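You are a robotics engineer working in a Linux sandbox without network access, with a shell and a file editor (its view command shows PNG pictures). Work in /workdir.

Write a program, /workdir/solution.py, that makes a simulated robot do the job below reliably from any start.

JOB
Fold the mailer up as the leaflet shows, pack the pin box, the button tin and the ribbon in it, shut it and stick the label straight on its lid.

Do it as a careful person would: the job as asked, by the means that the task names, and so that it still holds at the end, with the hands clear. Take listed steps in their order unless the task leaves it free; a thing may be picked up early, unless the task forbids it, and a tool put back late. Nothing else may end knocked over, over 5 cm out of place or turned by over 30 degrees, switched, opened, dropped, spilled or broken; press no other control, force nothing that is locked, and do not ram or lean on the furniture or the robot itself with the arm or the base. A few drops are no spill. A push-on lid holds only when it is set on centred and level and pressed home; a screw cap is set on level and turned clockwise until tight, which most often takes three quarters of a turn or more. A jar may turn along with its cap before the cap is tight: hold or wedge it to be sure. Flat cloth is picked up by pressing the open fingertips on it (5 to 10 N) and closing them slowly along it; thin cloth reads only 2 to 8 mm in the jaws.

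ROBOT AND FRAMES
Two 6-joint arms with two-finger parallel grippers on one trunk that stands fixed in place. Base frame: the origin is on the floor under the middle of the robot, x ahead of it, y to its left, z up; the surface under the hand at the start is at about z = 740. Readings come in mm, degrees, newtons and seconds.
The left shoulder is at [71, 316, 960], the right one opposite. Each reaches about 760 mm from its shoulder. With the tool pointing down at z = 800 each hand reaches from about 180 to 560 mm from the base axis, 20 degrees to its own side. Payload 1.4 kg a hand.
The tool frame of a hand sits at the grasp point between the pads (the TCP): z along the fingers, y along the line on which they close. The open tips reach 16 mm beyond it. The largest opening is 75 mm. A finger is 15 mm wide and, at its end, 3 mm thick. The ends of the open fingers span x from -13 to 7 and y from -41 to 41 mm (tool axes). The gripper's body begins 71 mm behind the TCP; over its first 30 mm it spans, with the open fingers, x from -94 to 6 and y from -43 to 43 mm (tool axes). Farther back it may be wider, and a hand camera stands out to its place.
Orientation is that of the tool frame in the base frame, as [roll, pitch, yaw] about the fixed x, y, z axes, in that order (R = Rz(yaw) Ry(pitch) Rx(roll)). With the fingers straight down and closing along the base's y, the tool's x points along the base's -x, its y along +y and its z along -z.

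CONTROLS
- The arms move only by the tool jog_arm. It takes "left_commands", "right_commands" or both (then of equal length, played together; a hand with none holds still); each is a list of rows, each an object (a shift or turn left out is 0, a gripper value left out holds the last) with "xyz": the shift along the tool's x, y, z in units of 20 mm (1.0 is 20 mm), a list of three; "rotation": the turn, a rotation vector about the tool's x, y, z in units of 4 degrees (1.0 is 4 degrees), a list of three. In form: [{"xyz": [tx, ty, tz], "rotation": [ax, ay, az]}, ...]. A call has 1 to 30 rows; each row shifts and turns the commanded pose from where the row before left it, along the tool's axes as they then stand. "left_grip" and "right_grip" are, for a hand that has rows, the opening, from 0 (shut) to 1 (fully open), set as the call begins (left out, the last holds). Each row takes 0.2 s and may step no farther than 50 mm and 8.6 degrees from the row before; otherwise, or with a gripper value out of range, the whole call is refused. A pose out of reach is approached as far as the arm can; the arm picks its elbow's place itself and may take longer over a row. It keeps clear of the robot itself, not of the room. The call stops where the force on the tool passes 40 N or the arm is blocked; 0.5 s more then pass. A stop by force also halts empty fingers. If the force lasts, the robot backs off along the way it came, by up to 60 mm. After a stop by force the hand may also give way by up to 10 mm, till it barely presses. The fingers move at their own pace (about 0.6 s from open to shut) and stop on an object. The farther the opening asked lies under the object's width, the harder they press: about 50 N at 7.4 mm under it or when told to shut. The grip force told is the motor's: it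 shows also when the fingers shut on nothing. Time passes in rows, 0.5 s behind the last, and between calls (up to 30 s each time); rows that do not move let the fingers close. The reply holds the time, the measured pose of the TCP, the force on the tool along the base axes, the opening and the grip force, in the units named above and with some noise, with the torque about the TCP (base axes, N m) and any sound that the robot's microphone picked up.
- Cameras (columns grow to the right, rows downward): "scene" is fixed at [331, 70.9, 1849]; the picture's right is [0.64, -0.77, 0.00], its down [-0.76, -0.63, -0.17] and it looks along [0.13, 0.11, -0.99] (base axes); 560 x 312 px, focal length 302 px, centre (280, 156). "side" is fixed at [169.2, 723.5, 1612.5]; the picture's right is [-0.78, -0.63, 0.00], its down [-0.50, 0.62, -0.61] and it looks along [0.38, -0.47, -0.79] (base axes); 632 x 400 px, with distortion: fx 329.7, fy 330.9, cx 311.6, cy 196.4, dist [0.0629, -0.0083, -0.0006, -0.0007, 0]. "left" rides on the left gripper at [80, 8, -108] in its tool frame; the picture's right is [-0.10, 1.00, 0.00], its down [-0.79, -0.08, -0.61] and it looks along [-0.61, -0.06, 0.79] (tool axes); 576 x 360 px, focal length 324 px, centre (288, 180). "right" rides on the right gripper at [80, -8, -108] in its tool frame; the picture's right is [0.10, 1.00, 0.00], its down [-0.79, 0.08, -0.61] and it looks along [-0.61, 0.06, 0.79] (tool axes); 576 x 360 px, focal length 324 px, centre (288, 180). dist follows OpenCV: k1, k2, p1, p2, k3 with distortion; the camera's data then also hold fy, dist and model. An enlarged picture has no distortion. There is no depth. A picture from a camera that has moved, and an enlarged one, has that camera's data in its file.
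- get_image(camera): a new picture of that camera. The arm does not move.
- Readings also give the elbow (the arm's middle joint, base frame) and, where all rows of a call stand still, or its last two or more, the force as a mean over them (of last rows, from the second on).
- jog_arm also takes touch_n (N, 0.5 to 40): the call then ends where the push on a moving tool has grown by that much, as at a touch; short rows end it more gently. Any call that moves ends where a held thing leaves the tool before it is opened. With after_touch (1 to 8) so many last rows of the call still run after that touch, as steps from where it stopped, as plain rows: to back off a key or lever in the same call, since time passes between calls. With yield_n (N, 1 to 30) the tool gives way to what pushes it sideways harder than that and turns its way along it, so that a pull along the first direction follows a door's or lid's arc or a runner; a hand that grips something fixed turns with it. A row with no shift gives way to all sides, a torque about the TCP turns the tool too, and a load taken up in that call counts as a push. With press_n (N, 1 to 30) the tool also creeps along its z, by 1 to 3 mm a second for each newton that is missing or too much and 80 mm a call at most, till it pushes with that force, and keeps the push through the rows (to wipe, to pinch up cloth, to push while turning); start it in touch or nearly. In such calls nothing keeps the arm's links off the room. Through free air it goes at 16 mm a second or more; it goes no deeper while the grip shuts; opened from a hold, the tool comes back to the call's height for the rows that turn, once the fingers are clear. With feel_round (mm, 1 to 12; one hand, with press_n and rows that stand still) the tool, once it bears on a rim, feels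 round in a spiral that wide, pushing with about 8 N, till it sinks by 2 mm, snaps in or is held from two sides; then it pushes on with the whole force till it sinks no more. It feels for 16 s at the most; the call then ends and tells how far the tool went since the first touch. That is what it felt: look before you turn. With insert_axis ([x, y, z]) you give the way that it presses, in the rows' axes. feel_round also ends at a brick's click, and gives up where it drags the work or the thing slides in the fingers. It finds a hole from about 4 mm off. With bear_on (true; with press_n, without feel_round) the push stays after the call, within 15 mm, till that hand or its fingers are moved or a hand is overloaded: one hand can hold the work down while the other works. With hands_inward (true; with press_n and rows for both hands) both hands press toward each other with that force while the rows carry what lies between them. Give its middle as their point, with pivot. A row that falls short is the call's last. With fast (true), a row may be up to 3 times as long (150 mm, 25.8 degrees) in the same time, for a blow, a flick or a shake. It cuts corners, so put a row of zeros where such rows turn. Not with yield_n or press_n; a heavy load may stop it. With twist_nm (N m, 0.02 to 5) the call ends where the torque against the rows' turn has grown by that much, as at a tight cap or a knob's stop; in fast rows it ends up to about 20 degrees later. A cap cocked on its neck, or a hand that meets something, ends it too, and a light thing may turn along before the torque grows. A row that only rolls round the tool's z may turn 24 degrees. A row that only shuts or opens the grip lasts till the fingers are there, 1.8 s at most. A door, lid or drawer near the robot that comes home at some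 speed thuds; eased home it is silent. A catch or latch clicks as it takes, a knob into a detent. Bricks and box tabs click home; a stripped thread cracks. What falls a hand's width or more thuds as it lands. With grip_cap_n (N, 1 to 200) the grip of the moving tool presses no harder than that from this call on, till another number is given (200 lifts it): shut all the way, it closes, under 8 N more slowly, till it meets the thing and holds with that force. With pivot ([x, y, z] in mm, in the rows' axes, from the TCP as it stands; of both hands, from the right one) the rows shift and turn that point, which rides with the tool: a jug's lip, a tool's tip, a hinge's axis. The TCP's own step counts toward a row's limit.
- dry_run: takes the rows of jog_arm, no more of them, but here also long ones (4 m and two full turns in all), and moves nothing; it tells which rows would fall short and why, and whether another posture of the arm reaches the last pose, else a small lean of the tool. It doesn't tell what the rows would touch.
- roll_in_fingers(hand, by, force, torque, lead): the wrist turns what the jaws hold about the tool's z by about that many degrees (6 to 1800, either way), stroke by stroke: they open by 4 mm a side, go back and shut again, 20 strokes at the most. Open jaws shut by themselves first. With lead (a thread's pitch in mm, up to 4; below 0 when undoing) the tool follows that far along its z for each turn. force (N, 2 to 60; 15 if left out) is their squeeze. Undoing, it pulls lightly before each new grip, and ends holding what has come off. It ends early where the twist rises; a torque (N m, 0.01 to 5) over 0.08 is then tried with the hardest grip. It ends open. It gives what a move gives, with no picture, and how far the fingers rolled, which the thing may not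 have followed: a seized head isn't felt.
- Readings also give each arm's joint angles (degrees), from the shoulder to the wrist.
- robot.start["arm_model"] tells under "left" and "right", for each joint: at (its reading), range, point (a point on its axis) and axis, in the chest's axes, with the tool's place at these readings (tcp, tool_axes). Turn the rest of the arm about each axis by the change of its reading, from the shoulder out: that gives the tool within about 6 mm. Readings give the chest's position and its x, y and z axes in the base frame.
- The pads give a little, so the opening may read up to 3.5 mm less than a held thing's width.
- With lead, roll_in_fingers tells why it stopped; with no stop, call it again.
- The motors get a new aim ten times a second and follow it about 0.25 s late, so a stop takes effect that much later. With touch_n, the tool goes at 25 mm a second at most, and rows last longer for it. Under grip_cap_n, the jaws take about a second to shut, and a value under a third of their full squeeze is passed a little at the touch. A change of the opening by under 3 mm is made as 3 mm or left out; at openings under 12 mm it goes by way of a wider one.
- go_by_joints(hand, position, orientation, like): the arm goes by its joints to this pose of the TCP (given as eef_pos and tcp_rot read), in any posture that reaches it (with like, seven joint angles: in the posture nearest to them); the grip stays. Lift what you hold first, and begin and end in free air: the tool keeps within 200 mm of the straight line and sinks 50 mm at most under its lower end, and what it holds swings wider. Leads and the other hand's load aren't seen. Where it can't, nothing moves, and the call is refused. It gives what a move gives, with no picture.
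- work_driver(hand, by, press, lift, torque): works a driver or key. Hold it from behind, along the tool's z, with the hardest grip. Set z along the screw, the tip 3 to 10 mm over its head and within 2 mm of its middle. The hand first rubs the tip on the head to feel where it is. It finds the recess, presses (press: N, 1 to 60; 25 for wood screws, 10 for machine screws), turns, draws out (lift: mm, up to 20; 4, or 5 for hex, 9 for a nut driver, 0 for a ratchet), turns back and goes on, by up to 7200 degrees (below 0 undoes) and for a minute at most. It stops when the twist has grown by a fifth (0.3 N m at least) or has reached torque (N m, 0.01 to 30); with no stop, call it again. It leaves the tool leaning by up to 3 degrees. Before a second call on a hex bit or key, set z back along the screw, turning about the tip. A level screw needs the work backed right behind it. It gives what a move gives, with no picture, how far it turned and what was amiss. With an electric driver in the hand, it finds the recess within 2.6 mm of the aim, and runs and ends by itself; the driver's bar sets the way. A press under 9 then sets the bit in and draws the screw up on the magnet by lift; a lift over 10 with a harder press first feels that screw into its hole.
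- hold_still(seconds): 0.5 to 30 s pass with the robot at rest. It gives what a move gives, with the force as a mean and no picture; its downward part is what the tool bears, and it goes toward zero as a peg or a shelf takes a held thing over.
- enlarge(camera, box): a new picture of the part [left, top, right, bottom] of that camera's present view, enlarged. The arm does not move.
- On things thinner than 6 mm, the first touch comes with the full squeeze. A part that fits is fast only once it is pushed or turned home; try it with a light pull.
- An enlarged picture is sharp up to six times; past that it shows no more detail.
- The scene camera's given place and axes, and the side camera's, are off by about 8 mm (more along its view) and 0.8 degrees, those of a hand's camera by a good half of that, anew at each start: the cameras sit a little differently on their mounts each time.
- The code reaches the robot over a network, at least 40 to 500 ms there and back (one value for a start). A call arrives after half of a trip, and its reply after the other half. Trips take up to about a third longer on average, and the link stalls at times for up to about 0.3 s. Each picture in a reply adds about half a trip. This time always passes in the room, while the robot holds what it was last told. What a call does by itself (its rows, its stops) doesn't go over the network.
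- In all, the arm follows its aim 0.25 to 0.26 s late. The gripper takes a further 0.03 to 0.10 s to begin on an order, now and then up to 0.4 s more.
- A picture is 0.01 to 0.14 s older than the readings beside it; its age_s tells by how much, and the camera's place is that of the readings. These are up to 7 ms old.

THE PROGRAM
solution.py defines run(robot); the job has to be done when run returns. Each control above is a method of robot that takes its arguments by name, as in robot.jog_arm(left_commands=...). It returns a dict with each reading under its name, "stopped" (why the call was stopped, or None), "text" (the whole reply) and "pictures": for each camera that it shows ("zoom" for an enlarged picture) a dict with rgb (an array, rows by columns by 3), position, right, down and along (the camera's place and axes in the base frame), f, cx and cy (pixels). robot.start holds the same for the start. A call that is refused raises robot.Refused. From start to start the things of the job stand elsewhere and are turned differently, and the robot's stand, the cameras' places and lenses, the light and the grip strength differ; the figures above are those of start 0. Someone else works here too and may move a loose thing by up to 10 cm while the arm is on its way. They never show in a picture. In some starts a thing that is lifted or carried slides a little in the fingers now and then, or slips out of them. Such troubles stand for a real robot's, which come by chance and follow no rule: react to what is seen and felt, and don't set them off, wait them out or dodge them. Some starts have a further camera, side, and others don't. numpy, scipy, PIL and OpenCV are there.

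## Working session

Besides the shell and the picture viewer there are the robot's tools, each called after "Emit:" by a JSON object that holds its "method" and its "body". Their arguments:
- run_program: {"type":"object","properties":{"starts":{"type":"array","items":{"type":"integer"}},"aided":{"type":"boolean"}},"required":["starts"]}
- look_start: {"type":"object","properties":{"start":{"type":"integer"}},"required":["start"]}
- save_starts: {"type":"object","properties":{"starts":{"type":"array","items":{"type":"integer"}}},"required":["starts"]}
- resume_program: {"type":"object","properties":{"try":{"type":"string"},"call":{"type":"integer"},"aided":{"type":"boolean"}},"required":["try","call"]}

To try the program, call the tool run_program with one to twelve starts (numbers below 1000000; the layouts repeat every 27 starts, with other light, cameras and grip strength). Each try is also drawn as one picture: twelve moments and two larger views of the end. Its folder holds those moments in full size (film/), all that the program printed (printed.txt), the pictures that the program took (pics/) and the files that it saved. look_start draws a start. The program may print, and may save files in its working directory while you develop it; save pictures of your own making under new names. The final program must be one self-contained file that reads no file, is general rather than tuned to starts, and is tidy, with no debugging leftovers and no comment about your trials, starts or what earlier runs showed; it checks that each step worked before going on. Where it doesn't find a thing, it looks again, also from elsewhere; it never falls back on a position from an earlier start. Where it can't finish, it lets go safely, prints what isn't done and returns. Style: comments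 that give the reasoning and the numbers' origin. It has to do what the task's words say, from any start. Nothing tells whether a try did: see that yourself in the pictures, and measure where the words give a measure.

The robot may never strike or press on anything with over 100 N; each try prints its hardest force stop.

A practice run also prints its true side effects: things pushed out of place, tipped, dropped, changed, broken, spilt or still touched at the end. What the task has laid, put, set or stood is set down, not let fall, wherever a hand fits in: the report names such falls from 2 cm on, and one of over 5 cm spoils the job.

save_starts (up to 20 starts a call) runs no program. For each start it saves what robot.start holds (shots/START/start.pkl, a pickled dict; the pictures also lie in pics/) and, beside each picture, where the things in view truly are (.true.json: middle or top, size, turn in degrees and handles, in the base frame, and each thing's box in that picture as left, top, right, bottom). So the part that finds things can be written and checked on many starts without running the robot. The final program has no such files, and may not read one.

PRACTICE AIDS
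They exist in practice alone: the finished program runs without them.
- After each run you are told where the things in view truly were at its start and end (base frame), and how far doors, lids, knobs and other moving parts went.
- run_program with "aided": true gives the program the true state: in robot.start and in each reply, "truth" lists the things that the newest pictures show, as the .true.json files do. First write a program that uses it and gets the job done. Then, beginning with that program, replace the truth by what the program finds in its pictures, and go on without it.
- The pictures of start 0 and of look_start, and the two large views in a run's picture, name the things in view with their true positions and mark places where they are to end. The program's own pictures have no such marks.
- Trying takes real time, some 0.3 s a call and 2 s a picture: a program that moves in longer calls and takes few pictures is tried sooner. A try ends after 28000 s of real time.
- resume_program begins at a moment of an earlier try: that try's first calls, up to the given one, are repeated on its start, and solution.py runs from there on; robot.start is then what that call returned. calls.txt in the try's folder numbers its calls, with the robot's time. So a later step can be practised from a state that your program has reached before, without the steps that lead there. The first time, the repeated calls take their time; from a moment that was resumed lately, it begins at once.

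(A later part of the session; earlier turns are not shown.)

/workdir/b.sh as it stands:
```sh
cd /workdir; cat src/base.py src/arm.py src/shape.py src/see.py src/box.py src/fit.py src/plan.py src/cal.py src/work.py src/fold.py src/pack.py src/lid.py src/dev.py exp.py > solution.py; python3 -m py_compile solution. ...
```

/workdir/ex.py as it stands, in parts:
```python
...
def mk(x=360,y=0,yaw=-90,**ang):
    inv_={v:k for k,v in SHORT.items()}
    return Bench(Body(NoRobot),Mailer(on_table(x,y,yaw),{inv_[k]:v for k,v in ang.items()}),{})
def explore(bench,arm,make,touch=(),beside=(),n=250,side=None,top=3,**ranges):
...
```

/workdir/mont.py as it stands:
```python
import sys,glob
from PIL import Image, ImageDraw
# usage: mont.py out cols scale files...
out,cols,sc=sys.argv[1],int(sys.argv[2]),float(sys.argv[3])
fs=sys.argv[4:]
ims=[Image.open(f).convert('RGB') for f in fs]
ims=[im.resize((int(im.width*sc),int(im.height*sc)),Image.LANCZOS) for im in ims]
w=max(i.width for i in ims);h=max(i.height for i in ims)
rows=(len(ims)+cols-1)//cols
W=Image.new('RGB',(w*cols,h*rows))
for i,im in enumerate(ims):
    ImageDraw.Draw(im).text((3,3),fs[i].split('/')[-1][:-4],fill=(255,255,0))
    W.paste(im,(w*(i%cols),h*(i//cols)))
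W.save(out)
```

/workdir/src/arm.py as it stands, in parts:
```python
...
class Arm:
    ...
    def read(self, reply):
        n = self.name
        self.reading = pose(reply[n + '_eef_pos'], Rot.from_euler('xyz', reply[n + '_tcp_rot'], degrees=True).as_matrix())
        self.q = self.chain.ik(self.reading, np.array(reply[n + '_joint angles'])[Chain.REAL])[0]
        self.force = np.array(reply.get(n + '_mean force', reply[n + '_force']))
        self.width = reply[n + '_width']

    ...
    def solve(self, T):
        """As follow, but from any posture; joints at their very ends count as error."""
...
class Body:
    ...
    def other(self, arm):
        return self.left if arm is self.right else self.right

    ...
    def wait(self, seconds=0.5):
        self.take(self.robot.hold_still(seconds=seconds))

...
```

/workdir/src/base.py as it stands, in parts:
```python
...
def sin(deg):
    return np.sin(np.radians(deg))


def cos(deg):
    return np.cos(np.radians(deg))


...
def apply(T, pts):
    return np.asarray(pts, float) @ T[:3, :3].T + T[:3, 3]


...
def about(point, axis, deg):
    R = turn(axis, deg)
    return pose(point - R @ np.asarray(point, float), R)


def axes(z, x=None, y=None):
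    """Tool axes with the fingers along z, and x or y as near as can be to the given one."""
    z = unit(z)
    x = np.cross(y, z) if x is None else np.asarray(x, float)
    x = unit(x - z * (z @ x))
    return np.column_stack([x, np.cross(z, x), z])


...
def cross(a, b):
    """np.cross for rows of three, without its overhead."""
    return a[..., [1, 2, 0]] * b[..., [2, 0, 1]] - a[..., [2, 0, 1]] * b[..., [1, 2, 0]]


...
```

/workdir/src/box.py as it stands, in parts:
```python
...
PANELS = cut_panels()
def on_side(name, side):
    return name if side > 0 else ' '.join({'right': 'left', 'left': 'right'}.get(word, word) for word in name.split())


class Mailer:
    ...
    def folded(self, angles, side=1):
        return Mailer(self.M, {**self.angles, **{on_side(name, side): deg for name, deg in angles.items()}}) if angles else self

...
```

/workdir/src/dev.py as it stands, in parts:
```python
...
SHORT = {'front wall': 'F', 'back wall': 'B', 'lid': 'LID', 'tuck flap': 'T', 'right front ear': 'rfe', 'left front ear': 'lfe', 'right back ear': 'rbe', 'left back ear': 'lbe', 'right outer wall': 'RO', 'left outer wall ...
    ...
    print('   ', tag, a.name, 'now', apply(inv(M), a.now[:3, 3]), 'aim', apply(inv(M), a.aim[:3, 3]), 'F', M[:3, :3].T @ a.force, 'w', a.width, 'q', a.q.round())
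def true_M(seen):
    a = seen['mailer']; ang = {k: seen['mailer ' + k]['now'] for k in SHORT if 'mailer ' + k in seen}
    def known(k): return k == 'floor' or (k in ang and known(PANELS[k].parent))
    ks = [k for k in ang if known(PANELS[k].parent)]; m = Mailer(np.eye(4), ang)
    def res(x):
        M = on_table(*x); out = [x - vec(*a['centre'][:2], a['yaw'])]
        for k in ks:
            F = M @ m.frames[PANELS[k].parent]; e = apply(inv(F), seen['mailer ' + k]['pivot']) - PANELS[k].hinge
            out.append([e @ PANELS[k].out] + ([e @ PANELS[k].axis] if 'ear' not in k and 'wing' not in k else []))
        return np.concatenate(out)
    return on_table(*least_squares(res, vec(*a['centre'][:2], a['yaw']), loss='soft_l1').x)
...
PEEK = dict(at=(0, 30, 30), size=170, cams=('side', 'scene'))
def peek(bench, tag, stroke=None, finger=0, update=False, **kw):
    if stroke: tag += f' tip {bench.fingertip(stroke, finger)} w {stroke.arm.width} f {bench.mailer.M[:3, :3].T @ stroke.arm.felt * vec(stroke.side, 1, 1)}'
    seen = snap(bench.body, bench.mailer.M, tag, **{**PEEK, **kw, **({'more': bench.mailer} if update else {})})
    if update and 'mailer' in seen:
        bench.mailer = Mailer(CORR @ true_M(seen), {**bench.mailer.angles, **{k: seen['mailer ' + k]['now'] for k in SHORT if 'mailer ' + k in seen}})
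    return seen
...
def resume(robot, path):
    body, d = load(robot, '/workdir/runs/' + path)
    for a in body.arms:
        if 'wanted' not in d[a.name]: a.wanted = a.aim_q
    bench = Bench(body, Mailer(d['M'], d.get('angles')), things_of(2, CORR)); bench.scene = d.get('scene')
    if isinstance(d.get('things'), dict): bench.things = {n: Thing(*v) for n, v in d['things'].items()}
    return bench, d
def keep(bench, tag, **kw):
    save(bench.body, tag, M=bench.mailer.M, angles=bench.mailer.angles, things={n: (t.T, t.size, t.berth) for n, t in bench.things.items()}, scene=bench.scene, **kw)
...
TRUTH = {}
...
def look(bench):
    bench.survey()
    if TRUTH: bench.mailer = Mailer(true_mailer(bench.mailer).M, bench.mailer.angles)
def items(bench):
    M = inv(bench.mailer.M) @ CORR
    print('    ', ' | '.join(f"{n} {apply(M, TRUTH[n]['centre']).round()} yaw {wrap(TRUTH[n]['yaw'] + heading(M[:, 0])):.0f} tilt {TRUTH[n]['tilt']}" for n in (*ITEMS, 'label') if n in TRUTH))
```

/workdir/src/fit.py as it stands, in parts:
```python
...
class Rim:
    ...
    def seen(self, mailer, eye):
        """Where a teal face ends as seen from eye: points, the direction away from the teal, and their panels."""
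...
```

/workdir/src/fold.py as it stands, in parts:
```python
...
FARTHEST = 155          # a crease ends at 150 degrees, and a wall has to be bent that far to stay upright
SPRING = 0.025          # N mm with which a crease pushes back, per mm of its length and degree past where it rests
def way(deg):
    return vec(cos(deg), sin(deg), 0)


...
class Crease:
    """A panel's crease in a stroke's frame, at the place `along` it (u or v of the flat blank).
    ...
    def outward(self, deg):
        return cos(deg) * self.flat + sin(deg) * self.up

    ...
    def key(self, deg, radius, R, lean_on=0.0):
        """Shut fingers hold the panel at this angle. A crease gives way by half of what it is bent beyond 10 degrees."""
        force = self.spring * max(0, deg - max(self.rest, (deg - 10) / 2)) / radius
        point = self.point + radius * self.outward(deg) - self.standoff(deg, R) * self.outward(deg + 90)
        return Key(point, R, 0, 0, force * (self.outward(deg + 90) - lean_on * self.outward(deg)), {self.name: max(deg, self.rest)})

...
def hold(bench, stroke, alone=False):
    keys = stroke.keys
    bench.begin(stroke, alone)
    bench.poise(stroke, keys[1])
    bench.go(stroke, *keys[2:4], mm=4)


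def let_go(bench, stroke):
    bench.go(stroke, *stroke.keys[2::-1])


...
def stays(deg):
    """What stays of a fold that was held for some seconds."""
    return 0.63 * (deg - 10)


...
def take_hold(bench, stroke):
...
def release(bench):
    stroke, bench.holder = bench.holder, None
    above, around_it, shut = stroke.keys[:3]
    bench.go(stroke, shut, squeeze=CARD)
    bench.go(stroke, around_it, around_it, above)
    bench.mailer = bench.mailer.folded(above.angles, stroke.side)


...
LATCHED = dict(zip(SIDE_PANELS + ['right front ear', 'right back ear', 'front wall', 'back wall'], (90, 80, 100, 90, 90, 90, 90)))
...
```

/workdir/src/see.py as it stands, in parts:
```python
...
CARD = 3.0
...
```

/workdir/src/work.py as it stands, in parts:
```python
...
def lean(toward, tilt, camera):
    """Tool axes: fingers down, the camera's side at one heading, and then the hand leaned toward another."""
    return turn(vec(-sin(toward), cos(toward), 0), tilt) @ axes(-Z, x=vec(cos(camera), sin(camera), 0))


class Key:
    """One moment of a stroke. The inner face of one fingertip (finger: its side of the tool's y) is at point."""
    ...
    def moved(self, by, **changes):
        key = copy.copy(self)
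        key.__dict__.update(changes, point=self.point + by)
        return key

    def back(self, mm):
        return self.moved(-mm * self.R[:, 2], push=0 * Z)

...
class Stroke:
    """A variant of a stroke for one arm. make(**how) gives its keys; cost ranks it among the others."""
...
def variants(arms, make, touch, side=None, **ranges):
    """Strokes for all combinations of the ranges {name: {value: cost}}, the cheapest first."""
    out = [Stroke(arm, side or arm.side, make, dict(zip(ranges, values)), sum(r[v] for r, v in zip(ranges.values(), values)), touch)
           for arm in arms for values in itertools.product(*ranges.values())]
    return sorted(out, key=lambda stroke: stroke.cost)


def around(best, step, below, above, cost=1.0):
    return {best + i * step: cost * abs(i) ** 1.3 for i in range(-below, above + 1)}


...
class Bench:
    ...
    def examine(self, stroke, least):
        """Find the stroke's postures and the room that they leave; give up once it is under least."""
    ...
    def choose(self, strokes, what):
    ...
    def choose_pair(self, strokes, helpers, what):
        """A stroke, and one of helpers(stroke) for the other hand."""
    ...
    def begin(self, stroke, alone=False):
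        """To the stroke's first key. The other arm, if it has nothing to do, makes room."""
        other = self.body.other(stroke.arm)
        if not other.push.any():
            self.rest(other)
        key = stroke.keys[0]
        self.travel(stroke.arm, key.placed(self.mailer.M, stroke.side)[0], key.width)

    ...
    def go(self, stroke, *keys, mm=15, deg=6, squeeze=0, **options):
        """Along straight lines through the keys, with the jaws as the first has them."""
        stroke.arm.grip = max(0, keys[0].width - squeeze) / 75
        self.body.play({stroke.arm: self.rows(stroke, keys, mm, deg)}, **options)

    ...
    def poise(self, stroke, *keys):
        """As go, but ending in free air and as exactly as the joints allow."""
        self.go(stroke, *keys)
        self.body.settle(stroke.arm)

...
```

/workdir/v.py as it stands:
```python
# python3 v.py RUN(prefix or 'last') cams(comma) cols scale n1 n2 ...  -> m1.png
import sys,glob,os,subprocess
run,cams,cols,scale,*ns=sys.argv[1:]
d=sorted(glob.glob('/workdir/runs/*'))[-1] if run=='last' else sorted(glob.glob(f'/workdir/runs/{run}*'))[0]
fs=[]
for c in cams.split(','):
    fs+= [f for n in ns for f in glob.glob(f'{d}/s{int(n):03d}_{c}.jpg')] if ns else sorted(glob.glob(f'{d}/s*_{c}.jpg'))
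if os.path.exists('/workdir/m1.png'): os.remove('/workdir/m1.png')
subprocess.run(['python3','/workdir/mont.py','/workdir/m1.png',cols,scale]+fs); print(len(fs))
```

Emit:
{"method": "resume_program", "body": {"try": "064_start2", "call": 528, "aided": true}}

```text
start 2: the program ran to its end; ended at 1211 s after 111 calls; force stops 0; side effects: none; picture: runs/065_start2/film.png
truly, at the start (base frame, mm): mailer middle [342.0, -5.0, 741.0], turned -86.0 degrees; pin box middle [394.0, 351.0, 756.0], turned 142.0 degrees; mailer inside top [346.0, -5.0, 743.0], turned -86.0 degrees; button tin middle [448.0, 407.0, 756.0], turned 124.0 degrees; ribbon middle [339.0, 294.0, 756.0], turned 156.0 degrees; label middle [576.0, -270.0, 815.0], turned -113.0 degrees; mailer front wall middle [263.0, -11.0, 741.0], turned to 0.0 degrees (shut 90.0, open 0.0); mailer right front ear middle [273.0, -122.0, 741.0], turned to -0.0 degrees (shut 90.0, open 0.0); mailer right outer wall middle [351.0, -129.0, 741.0], turned to -0.0 degrees (shut 90.0, open 0.0); mailer left front ear middle [256.0, 100.0, 741.0], turned to -0.0 degrees (shut 90.0, open 0.0); mailer back wall middle [422.0, 1.0, 741.0], turned to -0.0 degrees (shut 90.0, open 0.0); mailer right wall top middle [354.0, -162.0, 741.0], turned to -0.0 degrees (shut 90.0, open 0.0); mailer left outer wall middle [333.0, 119.0, 741.0], turned to -0.0 degrees (shut 90.0, open 0.0); mailer right back ear middle [428.0, -110.0, 741.0], turned to 0.0 degrees (shut 90.0, open 0.0); mailer right inner wall middle [356.0, -195.0, 741.0], turned to -0.0 degrees (shut 90.0, open 0.0); mailer left wall top middle [330.0, 153.0, 741.0], turned to -0.0 degrees (shut 90.0, open 0.0)
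truly, at the end (base frame, mm): mailer middle [389.0, -13.0, 741.0], turned -88.0 degrees; pin box middle [387.0, -68.0, 751.0], turned -178.0 degrees; mailer inside top [393.0, -13.0, 743.0], turned -88.0 degrees; button tin middle [376.0, 43.0, 751.0], turned -173.0 degrees; ribbon middle [395.0, -15.0, 751.0], turned 99.0 degrees; label middle [576.0, -270.0, 815.0], turned -113.0 degrees; parts board middle [394.0, 350.0, 744.0], turned 136.0 degrees; mailer right lid wing middle [443.0, -116.0, 850.0], turned to -0.7 degrees (shut 90.0, open 0.0); mailer right wall top middle [392.0, -104.0, 803.0], turned to 82.8 degrees (shut 90.0, open 0.0); mailer left lid wing middle [437.0, 92.0, 850.0], turned to 0.1 degrees (shut 90.0, open 0.0); mailer right front ear middle [364.0, -104.0, 770.0], turned to 89.4 degrees (shut 90.0, open 0.0); mailer left wall top middle [386.0, 77.0, 803.0], turned to 82.7 degrees (shut 90.0, open 0.0); mailer right outer wall middle [392.0, -107.0, 772.0], turned to 89.6 degrees (shut 90.0, open 0.0); mailer right inner wall middle [391.0, -100.0, 774.0], turned to 96.5 degrees (shut 90.0, open 0.0); mailer left front ear middle [359.0, 76.0, 770.0], turned to 89.4 degrees (shut 90.0, open 0.0); mailer left outer wall middle [386.0, 80.0, 772.0], turned to 89.6 degrees (shut 90.0, open 0.0)
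truly, parts that move: mailer front wall turns from 90 (shut) to 0 (open) degrees: 0 at the start, 0 to 90.6 on the way, 90 at the end; mailer right front ear turns from 90 (shut) to 0 (open) degrees: -0 at the start, -0 to 150.4 on the way, 89.4 at the end; mailer right outer wall turns from 90 (shut) to 0 (open) degrees: -0 at the start, -0 to 90.4 on the way, 89.6 at the end; mailer left front ear turns from 90 (shut) to 0 (open) degrees: -0 at the start, -11.6 to 149.2 on the way, 89.4 at the end; mailer back wall turns from 90 (shut) to 0 (open) degrees: -0 at the start, -0 to 90.4 on the way, 89.4 at the end; mailer right wall top turns from 90 (shut) to 0 (open) degrees: -0 at the start, -0.2 to 82.9 on the way, 82.8 at the end; mailer left outer wall turns from 90 (shut) to 0 (open) degrees: -0 at the start, -0 to 90.4 on the way, 89.6 at the end; mailer right back ear turns from 90 (shut) to 0 (open) degrees: 0 at the start, -22.9 to 137.1 on the way, 89.4 at the end
  * pin box left {'turned': 0, 'tilt': 37} {}
  * pin box left {'v': -3, 'tilt': 33, 'roll': 14} {'card': 4}
[534] above tip [-359.    25.2   58.8] w 60.1 f [-0.1  0.1 -0.2]: LID=-1 | M 0.0 0.0 0.0 
[541] around [-359.2   25.1   13.6] tip [-359.1   22.1   11.7] w 60.1 f [0.  0.  0.1]: LID=-1 | M 0.0 0.0 0.0 
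[544] lifted tip [-359.3   23.8   58.3] w 35.3 f [ 0.   0.  -0.1]: LID=-1 | M 0.0 0.0 0.0 
[559] down [53.9 -1.6 12.4] tip [57.2  0.9 16.5] w 35.3 f [ 0.8  0.9 -3.7]: LID=-1 rw=-1 | M 5.1 1.7 -2.0 
     pin box [50. -3. 11.] yaw -100 tilt 0 | button tin [-413.   81.   16.] yaw -149 tilt 0 | ribbon [-306.  -34.   16.] yaw -117 tilt 0 | label [269. 173.  75.] yaw -26 tilt 0
  * button tin left {'turned': 0, 'tilt': 37} {}
  * button tin left {'v': -3, 'tilt': 33, 'roll': -13} {'card': 4}
[569] above tip [-413.3   82.9   59.3] w 69.3 f [ 0.2 -0.1 -0.2]: rw=-1 | M 2.0 -0.1 -2.0 
[576] around [-412.    81.6   13.6] tip [-412.4   81.    13.5] w 69.3 f [ 0.1 -0.   0.2]: rw=-1 | M 2.0 -0.1 -2.0 
[579] lifted tip [-414.2   82.5   54.9] w 44.2 f [ 0.2 -0.1  0.5]: rw=-1 | M 2.0 -0.1 -2.0 
[594] down [-50.9  -1.6  13.2] tip [-52.9  -7.2  16.8] w 44.2 f [ 0.   1.8 -4.2]: LID=-1 | M 1.9 -1.1 -1.0 
     pin box [52. -3. 11.] yaw -99 tilt 0 | button tin [-54. -10.  11.] yaw -86 tilt 0 | ribbon [-306.  -34.   16.] yaw -117 tilt 0 | label [269. 173.  75.] yaw -26 tilt 0
  * ribbon right {'turned': 90, 'tilt': 37} {'reach': 10}
  * ribbon right {'v': 7, 'tilt': 37, 'roll': 1} {'card': 5, 'things': -1}
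[606] above tip [-303.   -38.5   56.6] w 74.6 f [ 4.3 -1.8  6.1]: LID=-1 | M 4.0 -0.2 -1.0 
[613] around [-307.6  -33.3   13.6] tip [-308.2  -33.1   12.2] w 74.6 f [ 4.7 -2.2  5.7]: LID=-1 | M 4.0 -0.2 -1.0 
[616] lifted tip [-300.8  -36.5   49. ] w 47.2 f [ 0.2 -0.   1.3]: LID=-1 | M 4.0 -0.2 -1.0 
[631] down [3.9 8.6 9. ] tip [2.1 7.5 7.6] w 47.2 f [-0.4  1.4 -3.6]:  | M 4.0 -0.2 -1.0 
     pin box [58. -5. 11.] yaw -91 tilt 0 | button tin [-54. -10.  11.] yaw -86 tilt 0 | ribbon [ 5.  6. 11.] yaw -174 tilt 0 | label [269. 173.  75.] yaw -26 tilt 0
<638> at [393. -18.] -88 err 2.4 2.0 -0.5 tip -0 | LID=-3
     pin box [55. -4. 11.] yaw -90 tilt 0 | button tin [-56. -11.  11.] yaw -85 tilt 0 | ribbon [ 2.  6. 11.] yaw -173 tilt 0 | label [263. 178.  75.] yaw -25 tilt 0
SAVED packed call 639
```

```bash
cd /workdir; python3 v.py last left 3 0.75 534 541 544 569 576 579 559 594; cp m1.png m2.png; python3 v.py last side 3 0.75 559 594 631 606 613 616
```

```text
8
3
```

View /workdir/m2.png

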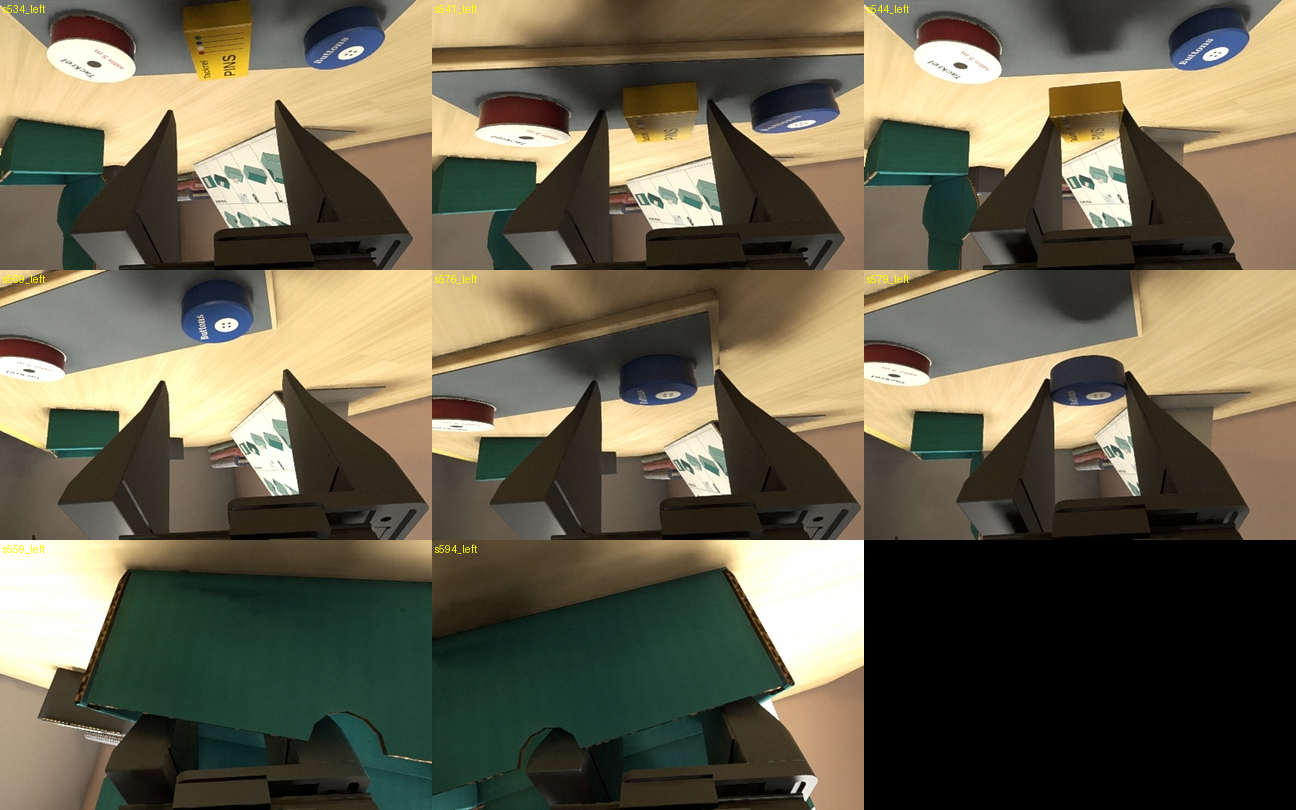

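View /workdir/m1.png

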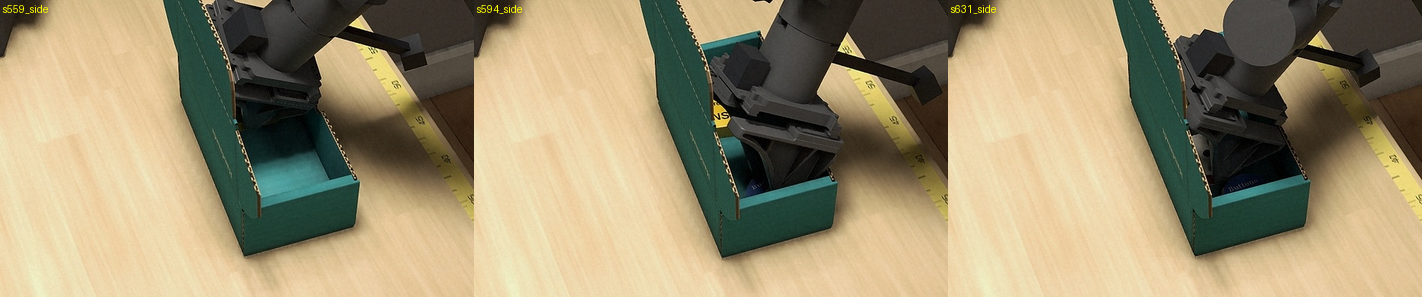

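```bash
cd /workdir && cat > src/lid.py <<'E'


# ---------------------------------------------------------------------------------------------- shutting

def lid_frame(lid, flap=0):
    """The tuck flap's frame; with the flap straight, that is the lid's too."""
    return functools.reduce(np.dot, [about(PANELS[name].hinge, PANELS[name].axis, deg) for name, deg in (('back wall', 90), ('lid', lid), ('tuck flap', flap))])


def by_flap(u, v, lid, flap, slant, camera=1):
    """The jaws hold the flap from its free edge, slanting to their own side, their tips at u, v of the flat blank."""
    F = lid_frame(lid, flap)
    return Key(apply(F, (u, v, CARD / 2)), F[:3, :3] @ axes(-way(90 - slant), camera * way(-slant)), CARD, angles={'lid': lid, 'tuck flap': flap})


def by_lid(bench, arm):
    """The jaws reach over the flap down to the lid and press the mailer down by it."""
    rest = bench.mailer.angles['lid']

    def make(u, slant):
        shut = by_flap(u, 195, rest, 0, slant)
        opened = shut.moved(0, width=36)
        return [opened.back(85), opened, shut, by_flap(u, 195, 0, 0, slant).moved(0, push=-7 * Z)]

    return variants([arm], make, ['lid', 'tuck flap'], u=around(55, 10, 2, 1), slant=around(25, 10, 2, 1))


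def wing_keys(crease, first, last, tilt, roll):
    def at(deg, radius):
        toward = np.interp(deg, [0, FARTHEST], [first, last])
        return crease.key(deg, radius, lean(toward, tilt, toward + roll), lean_on=0)
    behind = at(crease.rest, 40).moved(-16 * crease.outward(crease.rest + 90))
    sweep = [at(deg, 40) for deg in np.linspace(crease.rest, FARTHEST, 8)]
    home = [at(deg, radius).moved(0, push=0 * Z, angles={crease.name: max(deg, 88)}) for deg, radius in ((125, 40), (95, 41), (65, 46))]
    return [behind.back(45), behind] + sweep + home + [home[-1].back(45)]


def fold_wing(bench, arm):
    name = 'right lid wing'
    crease = Crease(bench.mailer, name, arm.side, 160, depth=14)
    stroke = bench.choose(variants([arm], functools.partial(wing_keys, crease), [name], first=around(0, 10, 1, 1), last=around(-40, 10, 1, 2),
                                   tilt=around(56, 8, 1, 1), roll=around(-90, 30, 0, 3)), 'fold the ' + name)
    keys = stroke.keys
    bench.begin(stroke)
    bench.poise(stroke, keys[1])
    bench.go(stroke, *keys[2:6], mm=10); peek(bench, f'{keys[5].point} {keys[5].push}', stroke)
    bench.go(stroke, *keys[6:10], mm=10); peek(bench, f'{keys[9].point} {keys[9].push}', stroke)
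    bench.body.wait(7); peek(bench, f'held', stroke)
    bench.go(stroke, *keys[10:], mm=10); peek(bench, f'free', stroke)
    bench.mailer = bench.mailer.folded({name: 88}, arm.side)
E
sh b.sh
cat > t.py <<'E'
from ex import *
BOX={on_side(k,s):v for k,v in LATCHED.items() for s in (1,-1)}
for x in (340,390):
    b=mk(x,-25,-90); b.mailer=b.mailer.folded(BOX); L,R=b.body.arms
    h=b.choose(by_lid(b,L),'hold')
    crease = Crease(b.mailer, 'right lid wing', 1, 160, depth=14)
    explore(b,R,functools.partial(wing_keys,crease),['right lid wing'],beside=h.shapes[-2:],n=120,first=(-30,20),last=(-70,0),tilt=(30,80),roll=(-100,20))
    b.mailer=b.mailer.folded({'right lid wing':88,'left lid wing':88})
    for T in (90,110,130):
        def make(u,slant,lid):
            return [by_flap(u,224,lid*t/T,t,slant).moved(0,push=-6*Z) for t in np.linspace(0,T,6)]
        print(T); explore(b,R,make,['tuck flap'],n=80,top=2,u=(0,55),slant=(0,70),lid=(-35,-10))
E
time python3 t.py
```

```text
  * hold left {'u': 55, 'slant': 25} {}
17 {'first': -30, 'last': -19, 'tilt': 73, 'roll': 4} {'card': 17, 'reach': 18}
17 {'first': -17, 'last': -15, 'tilt': 73, 'roll': 3} {'card': 17}
18 {'first': -4, 'last': -31, 'tilt': 52, 'roll': 20} {'card': 18, 'arm': 21}
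90
18 {'u': 45, 'slant': 0, 'lid': -23} {'card': 18, 'reach': 21}
18 {'u': 40, 'slant': 0, 'lid': -14} {'card': 18, 'reach': 20}
110
15 {'u': 3, 'slant': 2, 'lid': -31} {'aim': 20, 'card': 15, 'reach': 15}
15 {'u': 27, 'slant': 0, 'lid': -33} {'card': 15, 'reach': 16}
130
-127 {'u': 28, 'slant': 8, 'lid': -19} {}
-92 {'u': 20, 'slant': 70, 'lid': -35} {'reach': -92}
  * hold left {'u': 55, 'slant': 25} {}
17 {'first': -26, 'last': -13, 'tilt': 76, 'roll': 2} {'card': 17}
18 {'first': -30, 'last': -40, 'tilt': 60, 'roll': 20} {'card': 18}
18 {'first': -3, 'last': -30, 'tilt': 54, 'roll': 18} {'card': 18, 'reach': 24}
90
17 {'u': 45, 'slant': 7, 'lid': -21} {'aim': 21, 'card': 17, 'reach': 18}
17 {'u': 25, 'slant': 9, 'lid': -25} {'aim': 22, 'card': 17, 'reach': 19}
110
15 {'u': 1, 'slant': 11, 'lid': -28} {'aim': 18, 'card': 15, 'reach': 15}
15 {'u': 19, 'slant': 9, 'lid': -33} {'aim': 18, 'card': 15, 'reach': 15}
130
-127 {'u': 20, 'slant': 45, 'lid': -25} {}
-128 {'u': 17, 'slant': 22, 'lid': -21} {}
real	0m23.344s
user	0m23.207s
sys	0m0.225s
```

```bash
cd /workdir && python3 - <<'E'
p='src/lid.py'; s=open(p).read()
s=s.replace("""first=around(0, 10, 1, 1), last=around(-40, 10, 1, 2),
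                                   tilt=around(56, 8, 1, 1), roll=around(-90, 30, 0, 3))""","""first=around(0, 10, 1, 1), last=around(-25, 10, 2, 1),
                                   tilt=around(60, 8, 2, 1), roll=around(0, 30, 3, 0))""")
s+='''

def fold_flap(bench):
    """The jaws turn the flap forward. The lid is bent back meanwhile, so that a push straight down balances the crease."""
    def make(u, slant, most):
        turned = [by_flap(u, 226, -0.22 * deg, deg, slant).moved(0, push=-min(7, 2 + deg / 10) * Z) for deg in np.linspace(rest, most, 7)]
        home = by_flap(u, 226, -8, stays(most), slant)
        opened = [key.moved(0, width=30, push=0 * Z) for key in (by_flap(u, 226, bench.mailer.angles['lid'], rest, slant), home)]
        return [opened[0].back(55), opened[0]] + turned + [home, opened[1], opened[1].back(50)]

    rest = bench.mailer.angles['tuck flap']
    stroke = bench.choose(variants(bench.body.arms, make, ['tuck flap'], u=around(10, 15, 0, 2), slant=around(8, 12, 0, 3), most=around(104, 8, 3, 0, 2)), 'fold the tuck flap')
    keys = stroke.keys
    bench.begin(stroke)
    bench.poise(stroke, keys[1])
    bench.go(stroke, *[keys[2]] * 3, squeeze=CARD); peek(bench, 'shut', stroke)
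    bench.go(stroke, *keys[2:6], squeeze=CARD); peek(bench, f'{keys[5].point}', stroke)
    bench.go(stroke, *keys[6:9], squeeze=CARD)
    bench.body.wait(6); peek(bench, f'{keys[8].point}', stroke)
    bench.go(stroke, keys[9], squeeze=CARD)
    bench.go(stroke, keys[10], *keys[10:]); peek(bench, 'free', stroke)
    bench.mailer = bench.mailer.folded(keys[-1].angles)


def on_flap(mailer, u, lid, flap, steepest):
    """Shut fingers on the flap's outside set both its angle and the lid's, as the pads do not slide on card."""
    F, tilt = lid_frame(lid, flap), np.clip(lid + flap - 90, 15, steepest)
    point = apply(F, (u, PANELS['tuck flap'].at + 33, 0))
    levers = [np.cross(X, point - apply(lid_frame(lid), PANELS[name].hinge))[1:] for name in ('lid', 'tuck flap')]
    angles = {'lid': lid, 'tuck flap': flap}
    moments = [0.8 * SPRING * PANELS[name].length * (deg - max(mailer.angles[name], (deg - 10) / 2)) for name, deg in angles.items()]
    return Key(point - 6 * abs(sin(lid + flap - 90 - tilt)) * F[:3, 2], lean(-90, tilt, -90), 0, push=np.r_[0, np.linalg.solve(levers, moments)], angles=angles)


def on_side_wall(arm):
    """Shut fingers press on the top of a side wall, leaning away from the lid's wing."""
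    def make(v, toward, tilt):
        down = Key((90.5, v, 64 + 3 * sin(tilt)), lean(toward, tilt, toward - 90), 0).moved(-3 * cos(tilt) * X)
        return [down.back(45).moved(10 * Z), down.moved(6 * Z), down, down.moved(0, push=-18 * Z, angles={'lid': 60})]

    return variants([arm], make, list(LATCHED) + ['right lid wing', 'lid'], v=around(-10, 12, 1, 1), toward=around(0, 12, 2, 0), tilt=around(45, 8, 1, 1))


def tuck_in(bench):
    """The flap clears the front wall only when it is bent to 107 degrees; it reaches that wall with the lid at 57."""
    lid, flap = bench.mailer.angles['lid'], bench.mailer.angles['tuck flap']

    def make(u, steepest):
        keys = [on_flap(bench.mailer, u, *step, steepest) for step in ((lid, flap), (lid + 4, flap / 2 + 45), (max(lid, 12), 104), (max(lid, 28), 114), (45, 116), (56, 115), (64, 112))]
        normal = lid_frame(lid, flap)[:3, 2]
        return [keys[0].moved(-8 * normal).back(40), keys[0].moved(-8 * normal)] + keys + [keys[-1].back(8), keys[-1].back(40)]

    stroke, holder = bench.choose_pair(variants(bench.body.arms, make, ['tuck flap', 'front wall'], u=around(-30, 15, 0, 2), steepest=around(62, 8, 2, 0)),
                                       lambda stroke: on_side_wall(bench.body.other(stroke.arm)), 'tuck the flap in')
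    keys = stroke.keys
    hold(bench, holder); peek(bench, f'{holder.keys[3].point}', holder)
    bench.begin(stroke)
    bench.poise(stroke, keys[1])
    for key in keys[2:]:
        bench.go(stroke, key, mm=8); peek(bench, f'{key.point} {key.push}', stroke)
    let_go(bench, holder)
    bench.mailer = bench.mailer.folded(keys[-1].angles)
'''
open(p,'w').write(s)
p='src/dev.py'; s=open(p).read()
s+='''def only_lid():
    for k in list(SHORT):
        if k not in ('lid', 'tuck flap') and 'wing' not in k: del SHORT[k]
'''
s=s.replace("def true_M(seen):\n    a = seen['mailer']; ang = {k: seen['mailer ' + k]['now'] for k in SHORT if","def true_M(seen):\n    a = seen['mailer']; ang = {k: seen['mailer ' + k]['now'] for k in PANELS if")
open(p,'w').write(s)
E
cat > exp.py <<'E'
def run(robot):
    bench, d = resume(robot, '065_start2/packed.pkl'); L, R = arms = bench.body.arms
    PEEK.update(cams=('side',), size=130, at=(0, 10, 90)); only_lid()
    for a, b in ((L, R), (R, L)):
        take_hold(bench, bench.choose(by_lid(bench, a), 'hold'))
        fold_wing(bench, b); release(bench); look(bench)
    keep(bench, 'wings')
    fold_flap(bench); look(bench); keep(bench, 'flap')
    if not TRUTH: tuck_in(bench)
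E
sh b.sh && python3 dry.py
```

```text
  * hold left {'u': 55, 'slant': 25} {}
  * fold the right lid wing right {'first': 0, 'last': -25, 'tilt': 60, 'roll': 0} {'card': 12}
  * hold right {'u': 55, 'slant': 25} {'reach': 9}
  * fold the right lid wing left {'first': 0, 'last': -25, 'tilt': 60, 'roll': 0} {'card': 12}
  * fold the tuck flap left {'u': 10, 'slant': 32, 'most': 104} {'card': 14}
  * FAILED tuck the flap in left {'u': -30, 'steepest': 62} {'reach': -52}
  * FAILED tuck the flap in right {'u': -30, 'steepest': 62} {'reach': -19}
  * FAILED tuck the flap in left {'u': -30, 'steepest': 54} {'reach': -52}
  * FAILED tuck the flap in left {'u': -15, 'steepest': 62} {'reach': -35}Traceback (most recent call last):
  File "/workdir/dry.py", line 37, in <module>
    if 1: run(f)
          ~~~^^^
  File "solution.py", line 1853, in run
  File "solution.py", line 1716, in tuck_in
  File "solution.py", line 1098, in choose_pair
Trouble: the hands have no room to tuck the flap in
```

Emit:
{"method": "resume_program", "body": {"try": "065_start2", "call": 639, "aided": true}}

```text
start 2: the program ran to its end; ended at 1372 s after 91 calls; force stops 0; side effects: none; picture: runs/066_start2/film.png
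truly, at the start (base frame, mm): mailer middle [342.0, -5.0, 741.0], turned -86.0 degrees; pin box middle [394.0, 351.0, 756.0], turned 142.0 degrees; mailer inside top [346.0, -5.0, 743.0], turned -86.0 degrees; button tin middle [448.0, 407.0, 756.0], turned 124.0 degrees; ribbon middle [339.0, 294.0, 756.0], turned 156.0 degrees; label middle [576.0, -270.0, 815.0], turned -113.0 degrees; mailer front wall middle [263.0, -11.0, 741.0], turned to 0.0 degrees (shut 90.0, open 0.0); mailer right front ear middle [273.0, -122.0, 741.0], turned to -0.0 degrees (shut 90.0, open 0.0); mailer right outer wall middle [351.0, -129.0, 741.0], turned to -0.0 degrees (shut 90.0, open 0.0); mailer left front ear middle [256.0, 100.0, 741.0], turned to -0.0 degrees (shut 90.0, open 0.0); mailer back wall middle [422.0, 1.0, 741.0], turned to -0.0 degrees (shut 90.0, open 0.0); mailer right wall top middle [354.0, -162.0, 741.0], turned to -0.0 degrees (shut 90.0, open 0.0); mailer left outer wall middle [333.0, 119.0, 741.0], turned to -0.0 degrees (shut 90.0, open 0.0); mailer right back ear middle [428.0, -110.0, 741.0], turned to 0.0 degrees (shut 90.0, open 0.0); mailer right inner wall middle [356.0, -195.0, 741.0], turned to -0.0 degrees (shut 90.0, open 0.0); mailer left wall top middle [330.0, 153.0, 741.0], turned to -0.0 degrees (shut 90.0, open 0.0)
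truly, at the end (base frame, mm): mailer middle [392.0, -13.0, 741.0], turned -89.0 degrees; pin box middle [390.0, -67.0, 751.0], turned -179.0 degrees; mailer inside top [396.0, -13.0, 743.0], turned -89.0 degrees; button tin middle [379.0, 44.0, 751.0], turned -173.0 degrees; ribbon middle [397.0, -14.0, 751.0], turned 99.0 degrees; label middle [576.0, -270.0, 815.0], turned -113.0 degrees; parts board middle [394.0, 350.0, 744.0], turned 136.0 degrees; mailer right lid wing middle [422.0, -89.0, 850.0], turned to 102.6 degrees (shut 90.0, open 0.0); mailer right wall top middle [393.0, -103.0, 803.0], turned to 82.7 degrees (shut 90.0, open 0.0); mailer left lid wing middle [419.0, 65.0, 850.0], turned to 101.7 degrees (shut 90.0, open 0.0); mailer left wall top middle [390.0, 77.0, 803.0], turned to 82.6 degrees (shut 90.0, open 0.0); mailer right outer wall middle [393.0, -106.0, 772.0], turned to 89.6 degrees (shut 90.0, open 0.0); mailer right inner wall middle [393.0, -99.0, 774.0], turned to 96.6 degrees (shut 90.0, open 0.0); mailer left outer wall middle [390.0, 81.0, 772.0], turned to 89.6 degrees (shut 90.0, open 0.0); mailer tuck flap middle [424.0, -12.0, 917.0], turned to 44.7 degrees (shut 90.0, open 0.0)
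truly, parts that move: mailer front wall turns from 90 (shut) to 0 (open) degrees: 0 at the start, 0 to 90.1 on the way, 90 at the end; mailer right front ear turns from 90 (shut) to 0 (open) degrees: -0 at the start, -0 to 89.4 on the way, 89.4 at the end; mailer right outer wall turns from 90 (shut) to 0 (open) degrees: -0 at the start, -0 to 89.6 on the way, 89.6 at the end; mailer left front ear turns from 90 (shut) to 0 (open) degrees: -0 at the start, -0 to -0 on the way, -0 at the end; mailer back wall turns from 90 (shut) to 0 (open) degrees: -0 at the start, -0 to 89.9 on the way, 89.9 at the end; mailer right wall top turns from 90 (shut) to 0 (open) degrees: -0 at the start, -0 to 82.8 on the way, 82.7 at the end; mailer left outer wall turns from 90 (shut) to 0 (open) degrees: -0 at the start, -0 to 89.6 on the way, 89.6 at the end; mailer right back ear turns from 90 (shut) to 0 (open) degrees: 0 at the start, 0 to 0 on the way, 0 at the end
  * hold left {'u': 55, 'slant': 25} {}
  * fold the right lid wing right {'first': 0, 'last': -25, 'tilt': 60, 'roll': 0} {'card': 12}
[657] [103.8  13.4 112. ] [-1.8 -0.8 -0. ] tip [105.4  13.8 112.4] w 0.0 f [-2.9 -0.4 -0.9]: LID=1 rw=64 | M 0.4 -0.3 -0.6 
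[659] [ 48.4  25.4 112.2] [-1.8  4.   0.1] tip [ 49.6  38.1 121.1] w 0.0 f [-1.9  2.5 -0.8]: LID=1 rw=172 | M 0.9 0.5 -0.3 
[661] held tip [ 49.2  38.3 121.3] w 0.0 f [-1.9  2.5 -0.8]: LID=1 rw=172 | M 0.9 0.5 -0.3 
[663] free tip [145.9  -0.4 131.2] w 0.0 f [0.1 0.1 0.5]: LID=0 rw=103 | M 0.8 0.4 -0.2 
<672> at [393. -15.] -88 err -1.3 2.1 -0.0 tip 3 | rw=98(103)
  * hold right {'u': 55, 'slant': 25} {'reach': 12}
  * fold the right lid wing left {'first': 0, 'last': -25, 'tilt': 60, 'roll': 0} {'card': 9}
[691] [103.3   9.7 110.9] [-1.8 -0.8 -0. ] tip [103.9  12.2 111.8] w 0.0 f [-3.6  0.1 -1.9]: rw=103 lw=64 | M 1.7 -0.4 0.1 
[693] [ 48.5  21.8 111.4] [-1.8  3.9  0.2] tip [ 46.5  37.4 122.3] w 0.0 f [0.5 0.4 1.3]: rw=103 lw=171 | M 1.6 -0.8 -0.1 
[695] held tip [ 46.6  37.6 122.3] w 0.0 f [0.4 0.5 1.2]: rw=103 lw=171 | M 1.4 -0.8 -0.2 
[697] free tip [145.1  -2.  131.4] w 0.0 f [ 0.8 -0.6  0.9]: rw=103 lw=102 | M 1.1 -0.5 0.0 
<706> at [394. -18.] -88 err 2.0 2.7 0.3 tip 1 | LID=-5(-1) rw=104 lw=101
SAVED wings call 707
  * fold the tuck flap left {'u': 10, 'slant': 32, 'most': 104} {'card': 7}
[716] shut tip [  9.7  49.7 179.6] w 2.0 f [-1.   0.8 -4.2]: LID=-1 T=0 rw=103 lw=102 | M -0.1 0.1 0.1 
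[718] [ 10.   54.2 171.6] tip [  8.8  52.1 175.7] w 2.0 f [-1.3  2.5 -9.4]: LID=5 T=45 rw=103 lw=102 | M 0.1 1.8 -0.3 tilt 9 
[721] [ 10.   65.2 153.3] tip [  8.9  64.8 156.5] w 2.0 f [ 0.2  0.1 -7.1]: LID=5 T=95 rw=103 lw=102 | M -0.2 3.3 -0.4 tilt 17 
[724] free tip [ 35.3  13.2 196.7] w 30.0 f [ 0.7 -1.   0.6]: LID=-1 T=54 rw=103 lw=102 | M 2.4 -0.2 -0.2 
<729> at [396. -17.] -89 err 0.9 2.3 0.1 tip 1 | LID=-10(-1) T=52(45) rw=104 lw=101
SAVED flap call 730
```

```bash
cd /workdir
python3 - <<'E'
p='src/lid.py'; s=open(p).read()
s=s.replace("def on_flap(mailer, u, lid, flap, steepest):","def on_flap(mailer, u, lid, flap, least, steepest, toward):")
s=s.replace("np.clip(lid + flap - 90, 15, steepest)","np.clip(lid + flap - 90, least, steepest)").replace("F[:3, 2], lean(-90, tilt, -90), 0,","F[:3, 2], lean(toward, tilt, toward), 0,")
open(p,'w').write(s)
E
sh b.sh; cat > t.py <<'E'
from ex import *
BOX={on_side(k,s):v for k,v in LATCHED.items() for s in (1,-1)}
for x in (340,390,440):
    b=mk(x,-25,-90,rw=92,lw=92,T=45); b.mailer=b.mailer.folded(BOX); L,R=b.body.arms
    for u,toward in ((-30,-90),(0,-90),(0,-70),(-30,-70)):
      for step in ((0,45),(12,104),(64,112)):
        ok=[t for t in range(10,80,5) if b.examine(Stroke(R,1,lambda:[on_flap(b.mailer,u,*step,t,t,toward)],{},0,['tuck flap','front wall']),3)>=3]
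        print(x,u,toward,step,ok[:1],ok[-1:],on_flap(b.mailer,u,*step,30,30,toward).push,end=' | ')
      print()
E
python3 t.py
```

```text
340 -30 -90 (0, 45) [10] [75] [ 0. -0. -0.] | 340 -30 -90 (12, 104) [10] [50] [ 0.   2.5 -4.7] | 340 -30 -90 (64, 112) [] [] [ 0.   5.5 -1.9] | 
340 0 -90 (0, 45) [10] [75] [ 0. -0. -0.] | 340 0 -90 (12, 104) [10] [50] [ 0.   2.5 -4.7] | 340 0 -90 (64, 112) [] [] [ 0.   5.5 -1.9] | 
340 0 -70 (0, 45) [10] [75] [ 0. -0. -0.] | 340 0 -70 (12, 104) [10] [50] [ 0.   2.5 -4.7] | 340 0 -70 (64, 112) [] [] [ 0.   5.5 -1.9] | 
340 -30 -70 (0, 45) [10] [75] [ 0. -0. -0.] | 340 -30 -70 (12, 104) [10] [50] [ 0.   2.5 -4.7] | 340 -30 -70 (64, 112) [] [] [ 0.   5.5 -1.9] | 
390 -30 -90 (0, 45) [10] [75] [ 0. -0. -0.] | 390 -30 -90 (12, 104) [10] [75] [ 0.   2.5 -4.7] | 390 -30 -90 (64, 112) [70] [70] [ 0.   5.5 -1.9] | 
390 0 -90 (0, 45) [10] [75] [ 0. -0. -0.] | 390 0 -90 (12, 104) [10] [75] [ 0.   2.5 -4.7] | 390 0 -90 (64, 112) [70] [70] [ 0.   5.5 -1.9] | 
390 0 -70 (0, 45) [10] [75] [ 0. -0. -0.] | 390 0 -70 (12, 104) [10] [75] [ 0.   2.5 -4.7] | 390 0 -70 (64, 112) [50] [75] [ 0.   5.5 -1.9] | 
390 -30 -70 (0, 45) [10] [75] [ 0. -0. -0.] | 390 -30 -70 (12, 104) [10] [75] [ 0.   2.5 -4.7] | 390 -30 -70 (64, 112) [50] [75] [ 0.   5.5 -1.9] | 
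440 -30 -90 (0, 45) [20] [75] [ 0. -0. -0.] | 440 -30 -90 (12, 104) [10] [75] [ 0.   2.5 -4.7] | 440 -30 -90 (64, 112) [45] [75] [ 0.   5.5 -1.9] | 
440 0 -90 (0, 45) [15] [75] [ 0. -0. -0.] | 440 0 -90 (12, 104) [10] [75] [ 0.   2.5 -4.7] | 440 0 -90 (64, 112) [45] [75] [ 0.   5.5 -1.9] | 
440 0 -70 (0, 45) [15] [75] [ 0. -0. -0.] | 440 0 -70 (12, 104) [10] [75] [ 0.   2.5 -4.7] | 440 0 -70 (64, 112) [50] [75] [ 0.   5.5 -1.9] | 
440 -30 -70 (0, 45) [20] [75] [ 0. -0. -0.] | 440 -30 -70 (12, 104) [10] [75] [ 0.   2.5 -4.7] | 440 -30 -70 (64, 112) [50] [75] [ 0.   5.5 -1.9] | 
```

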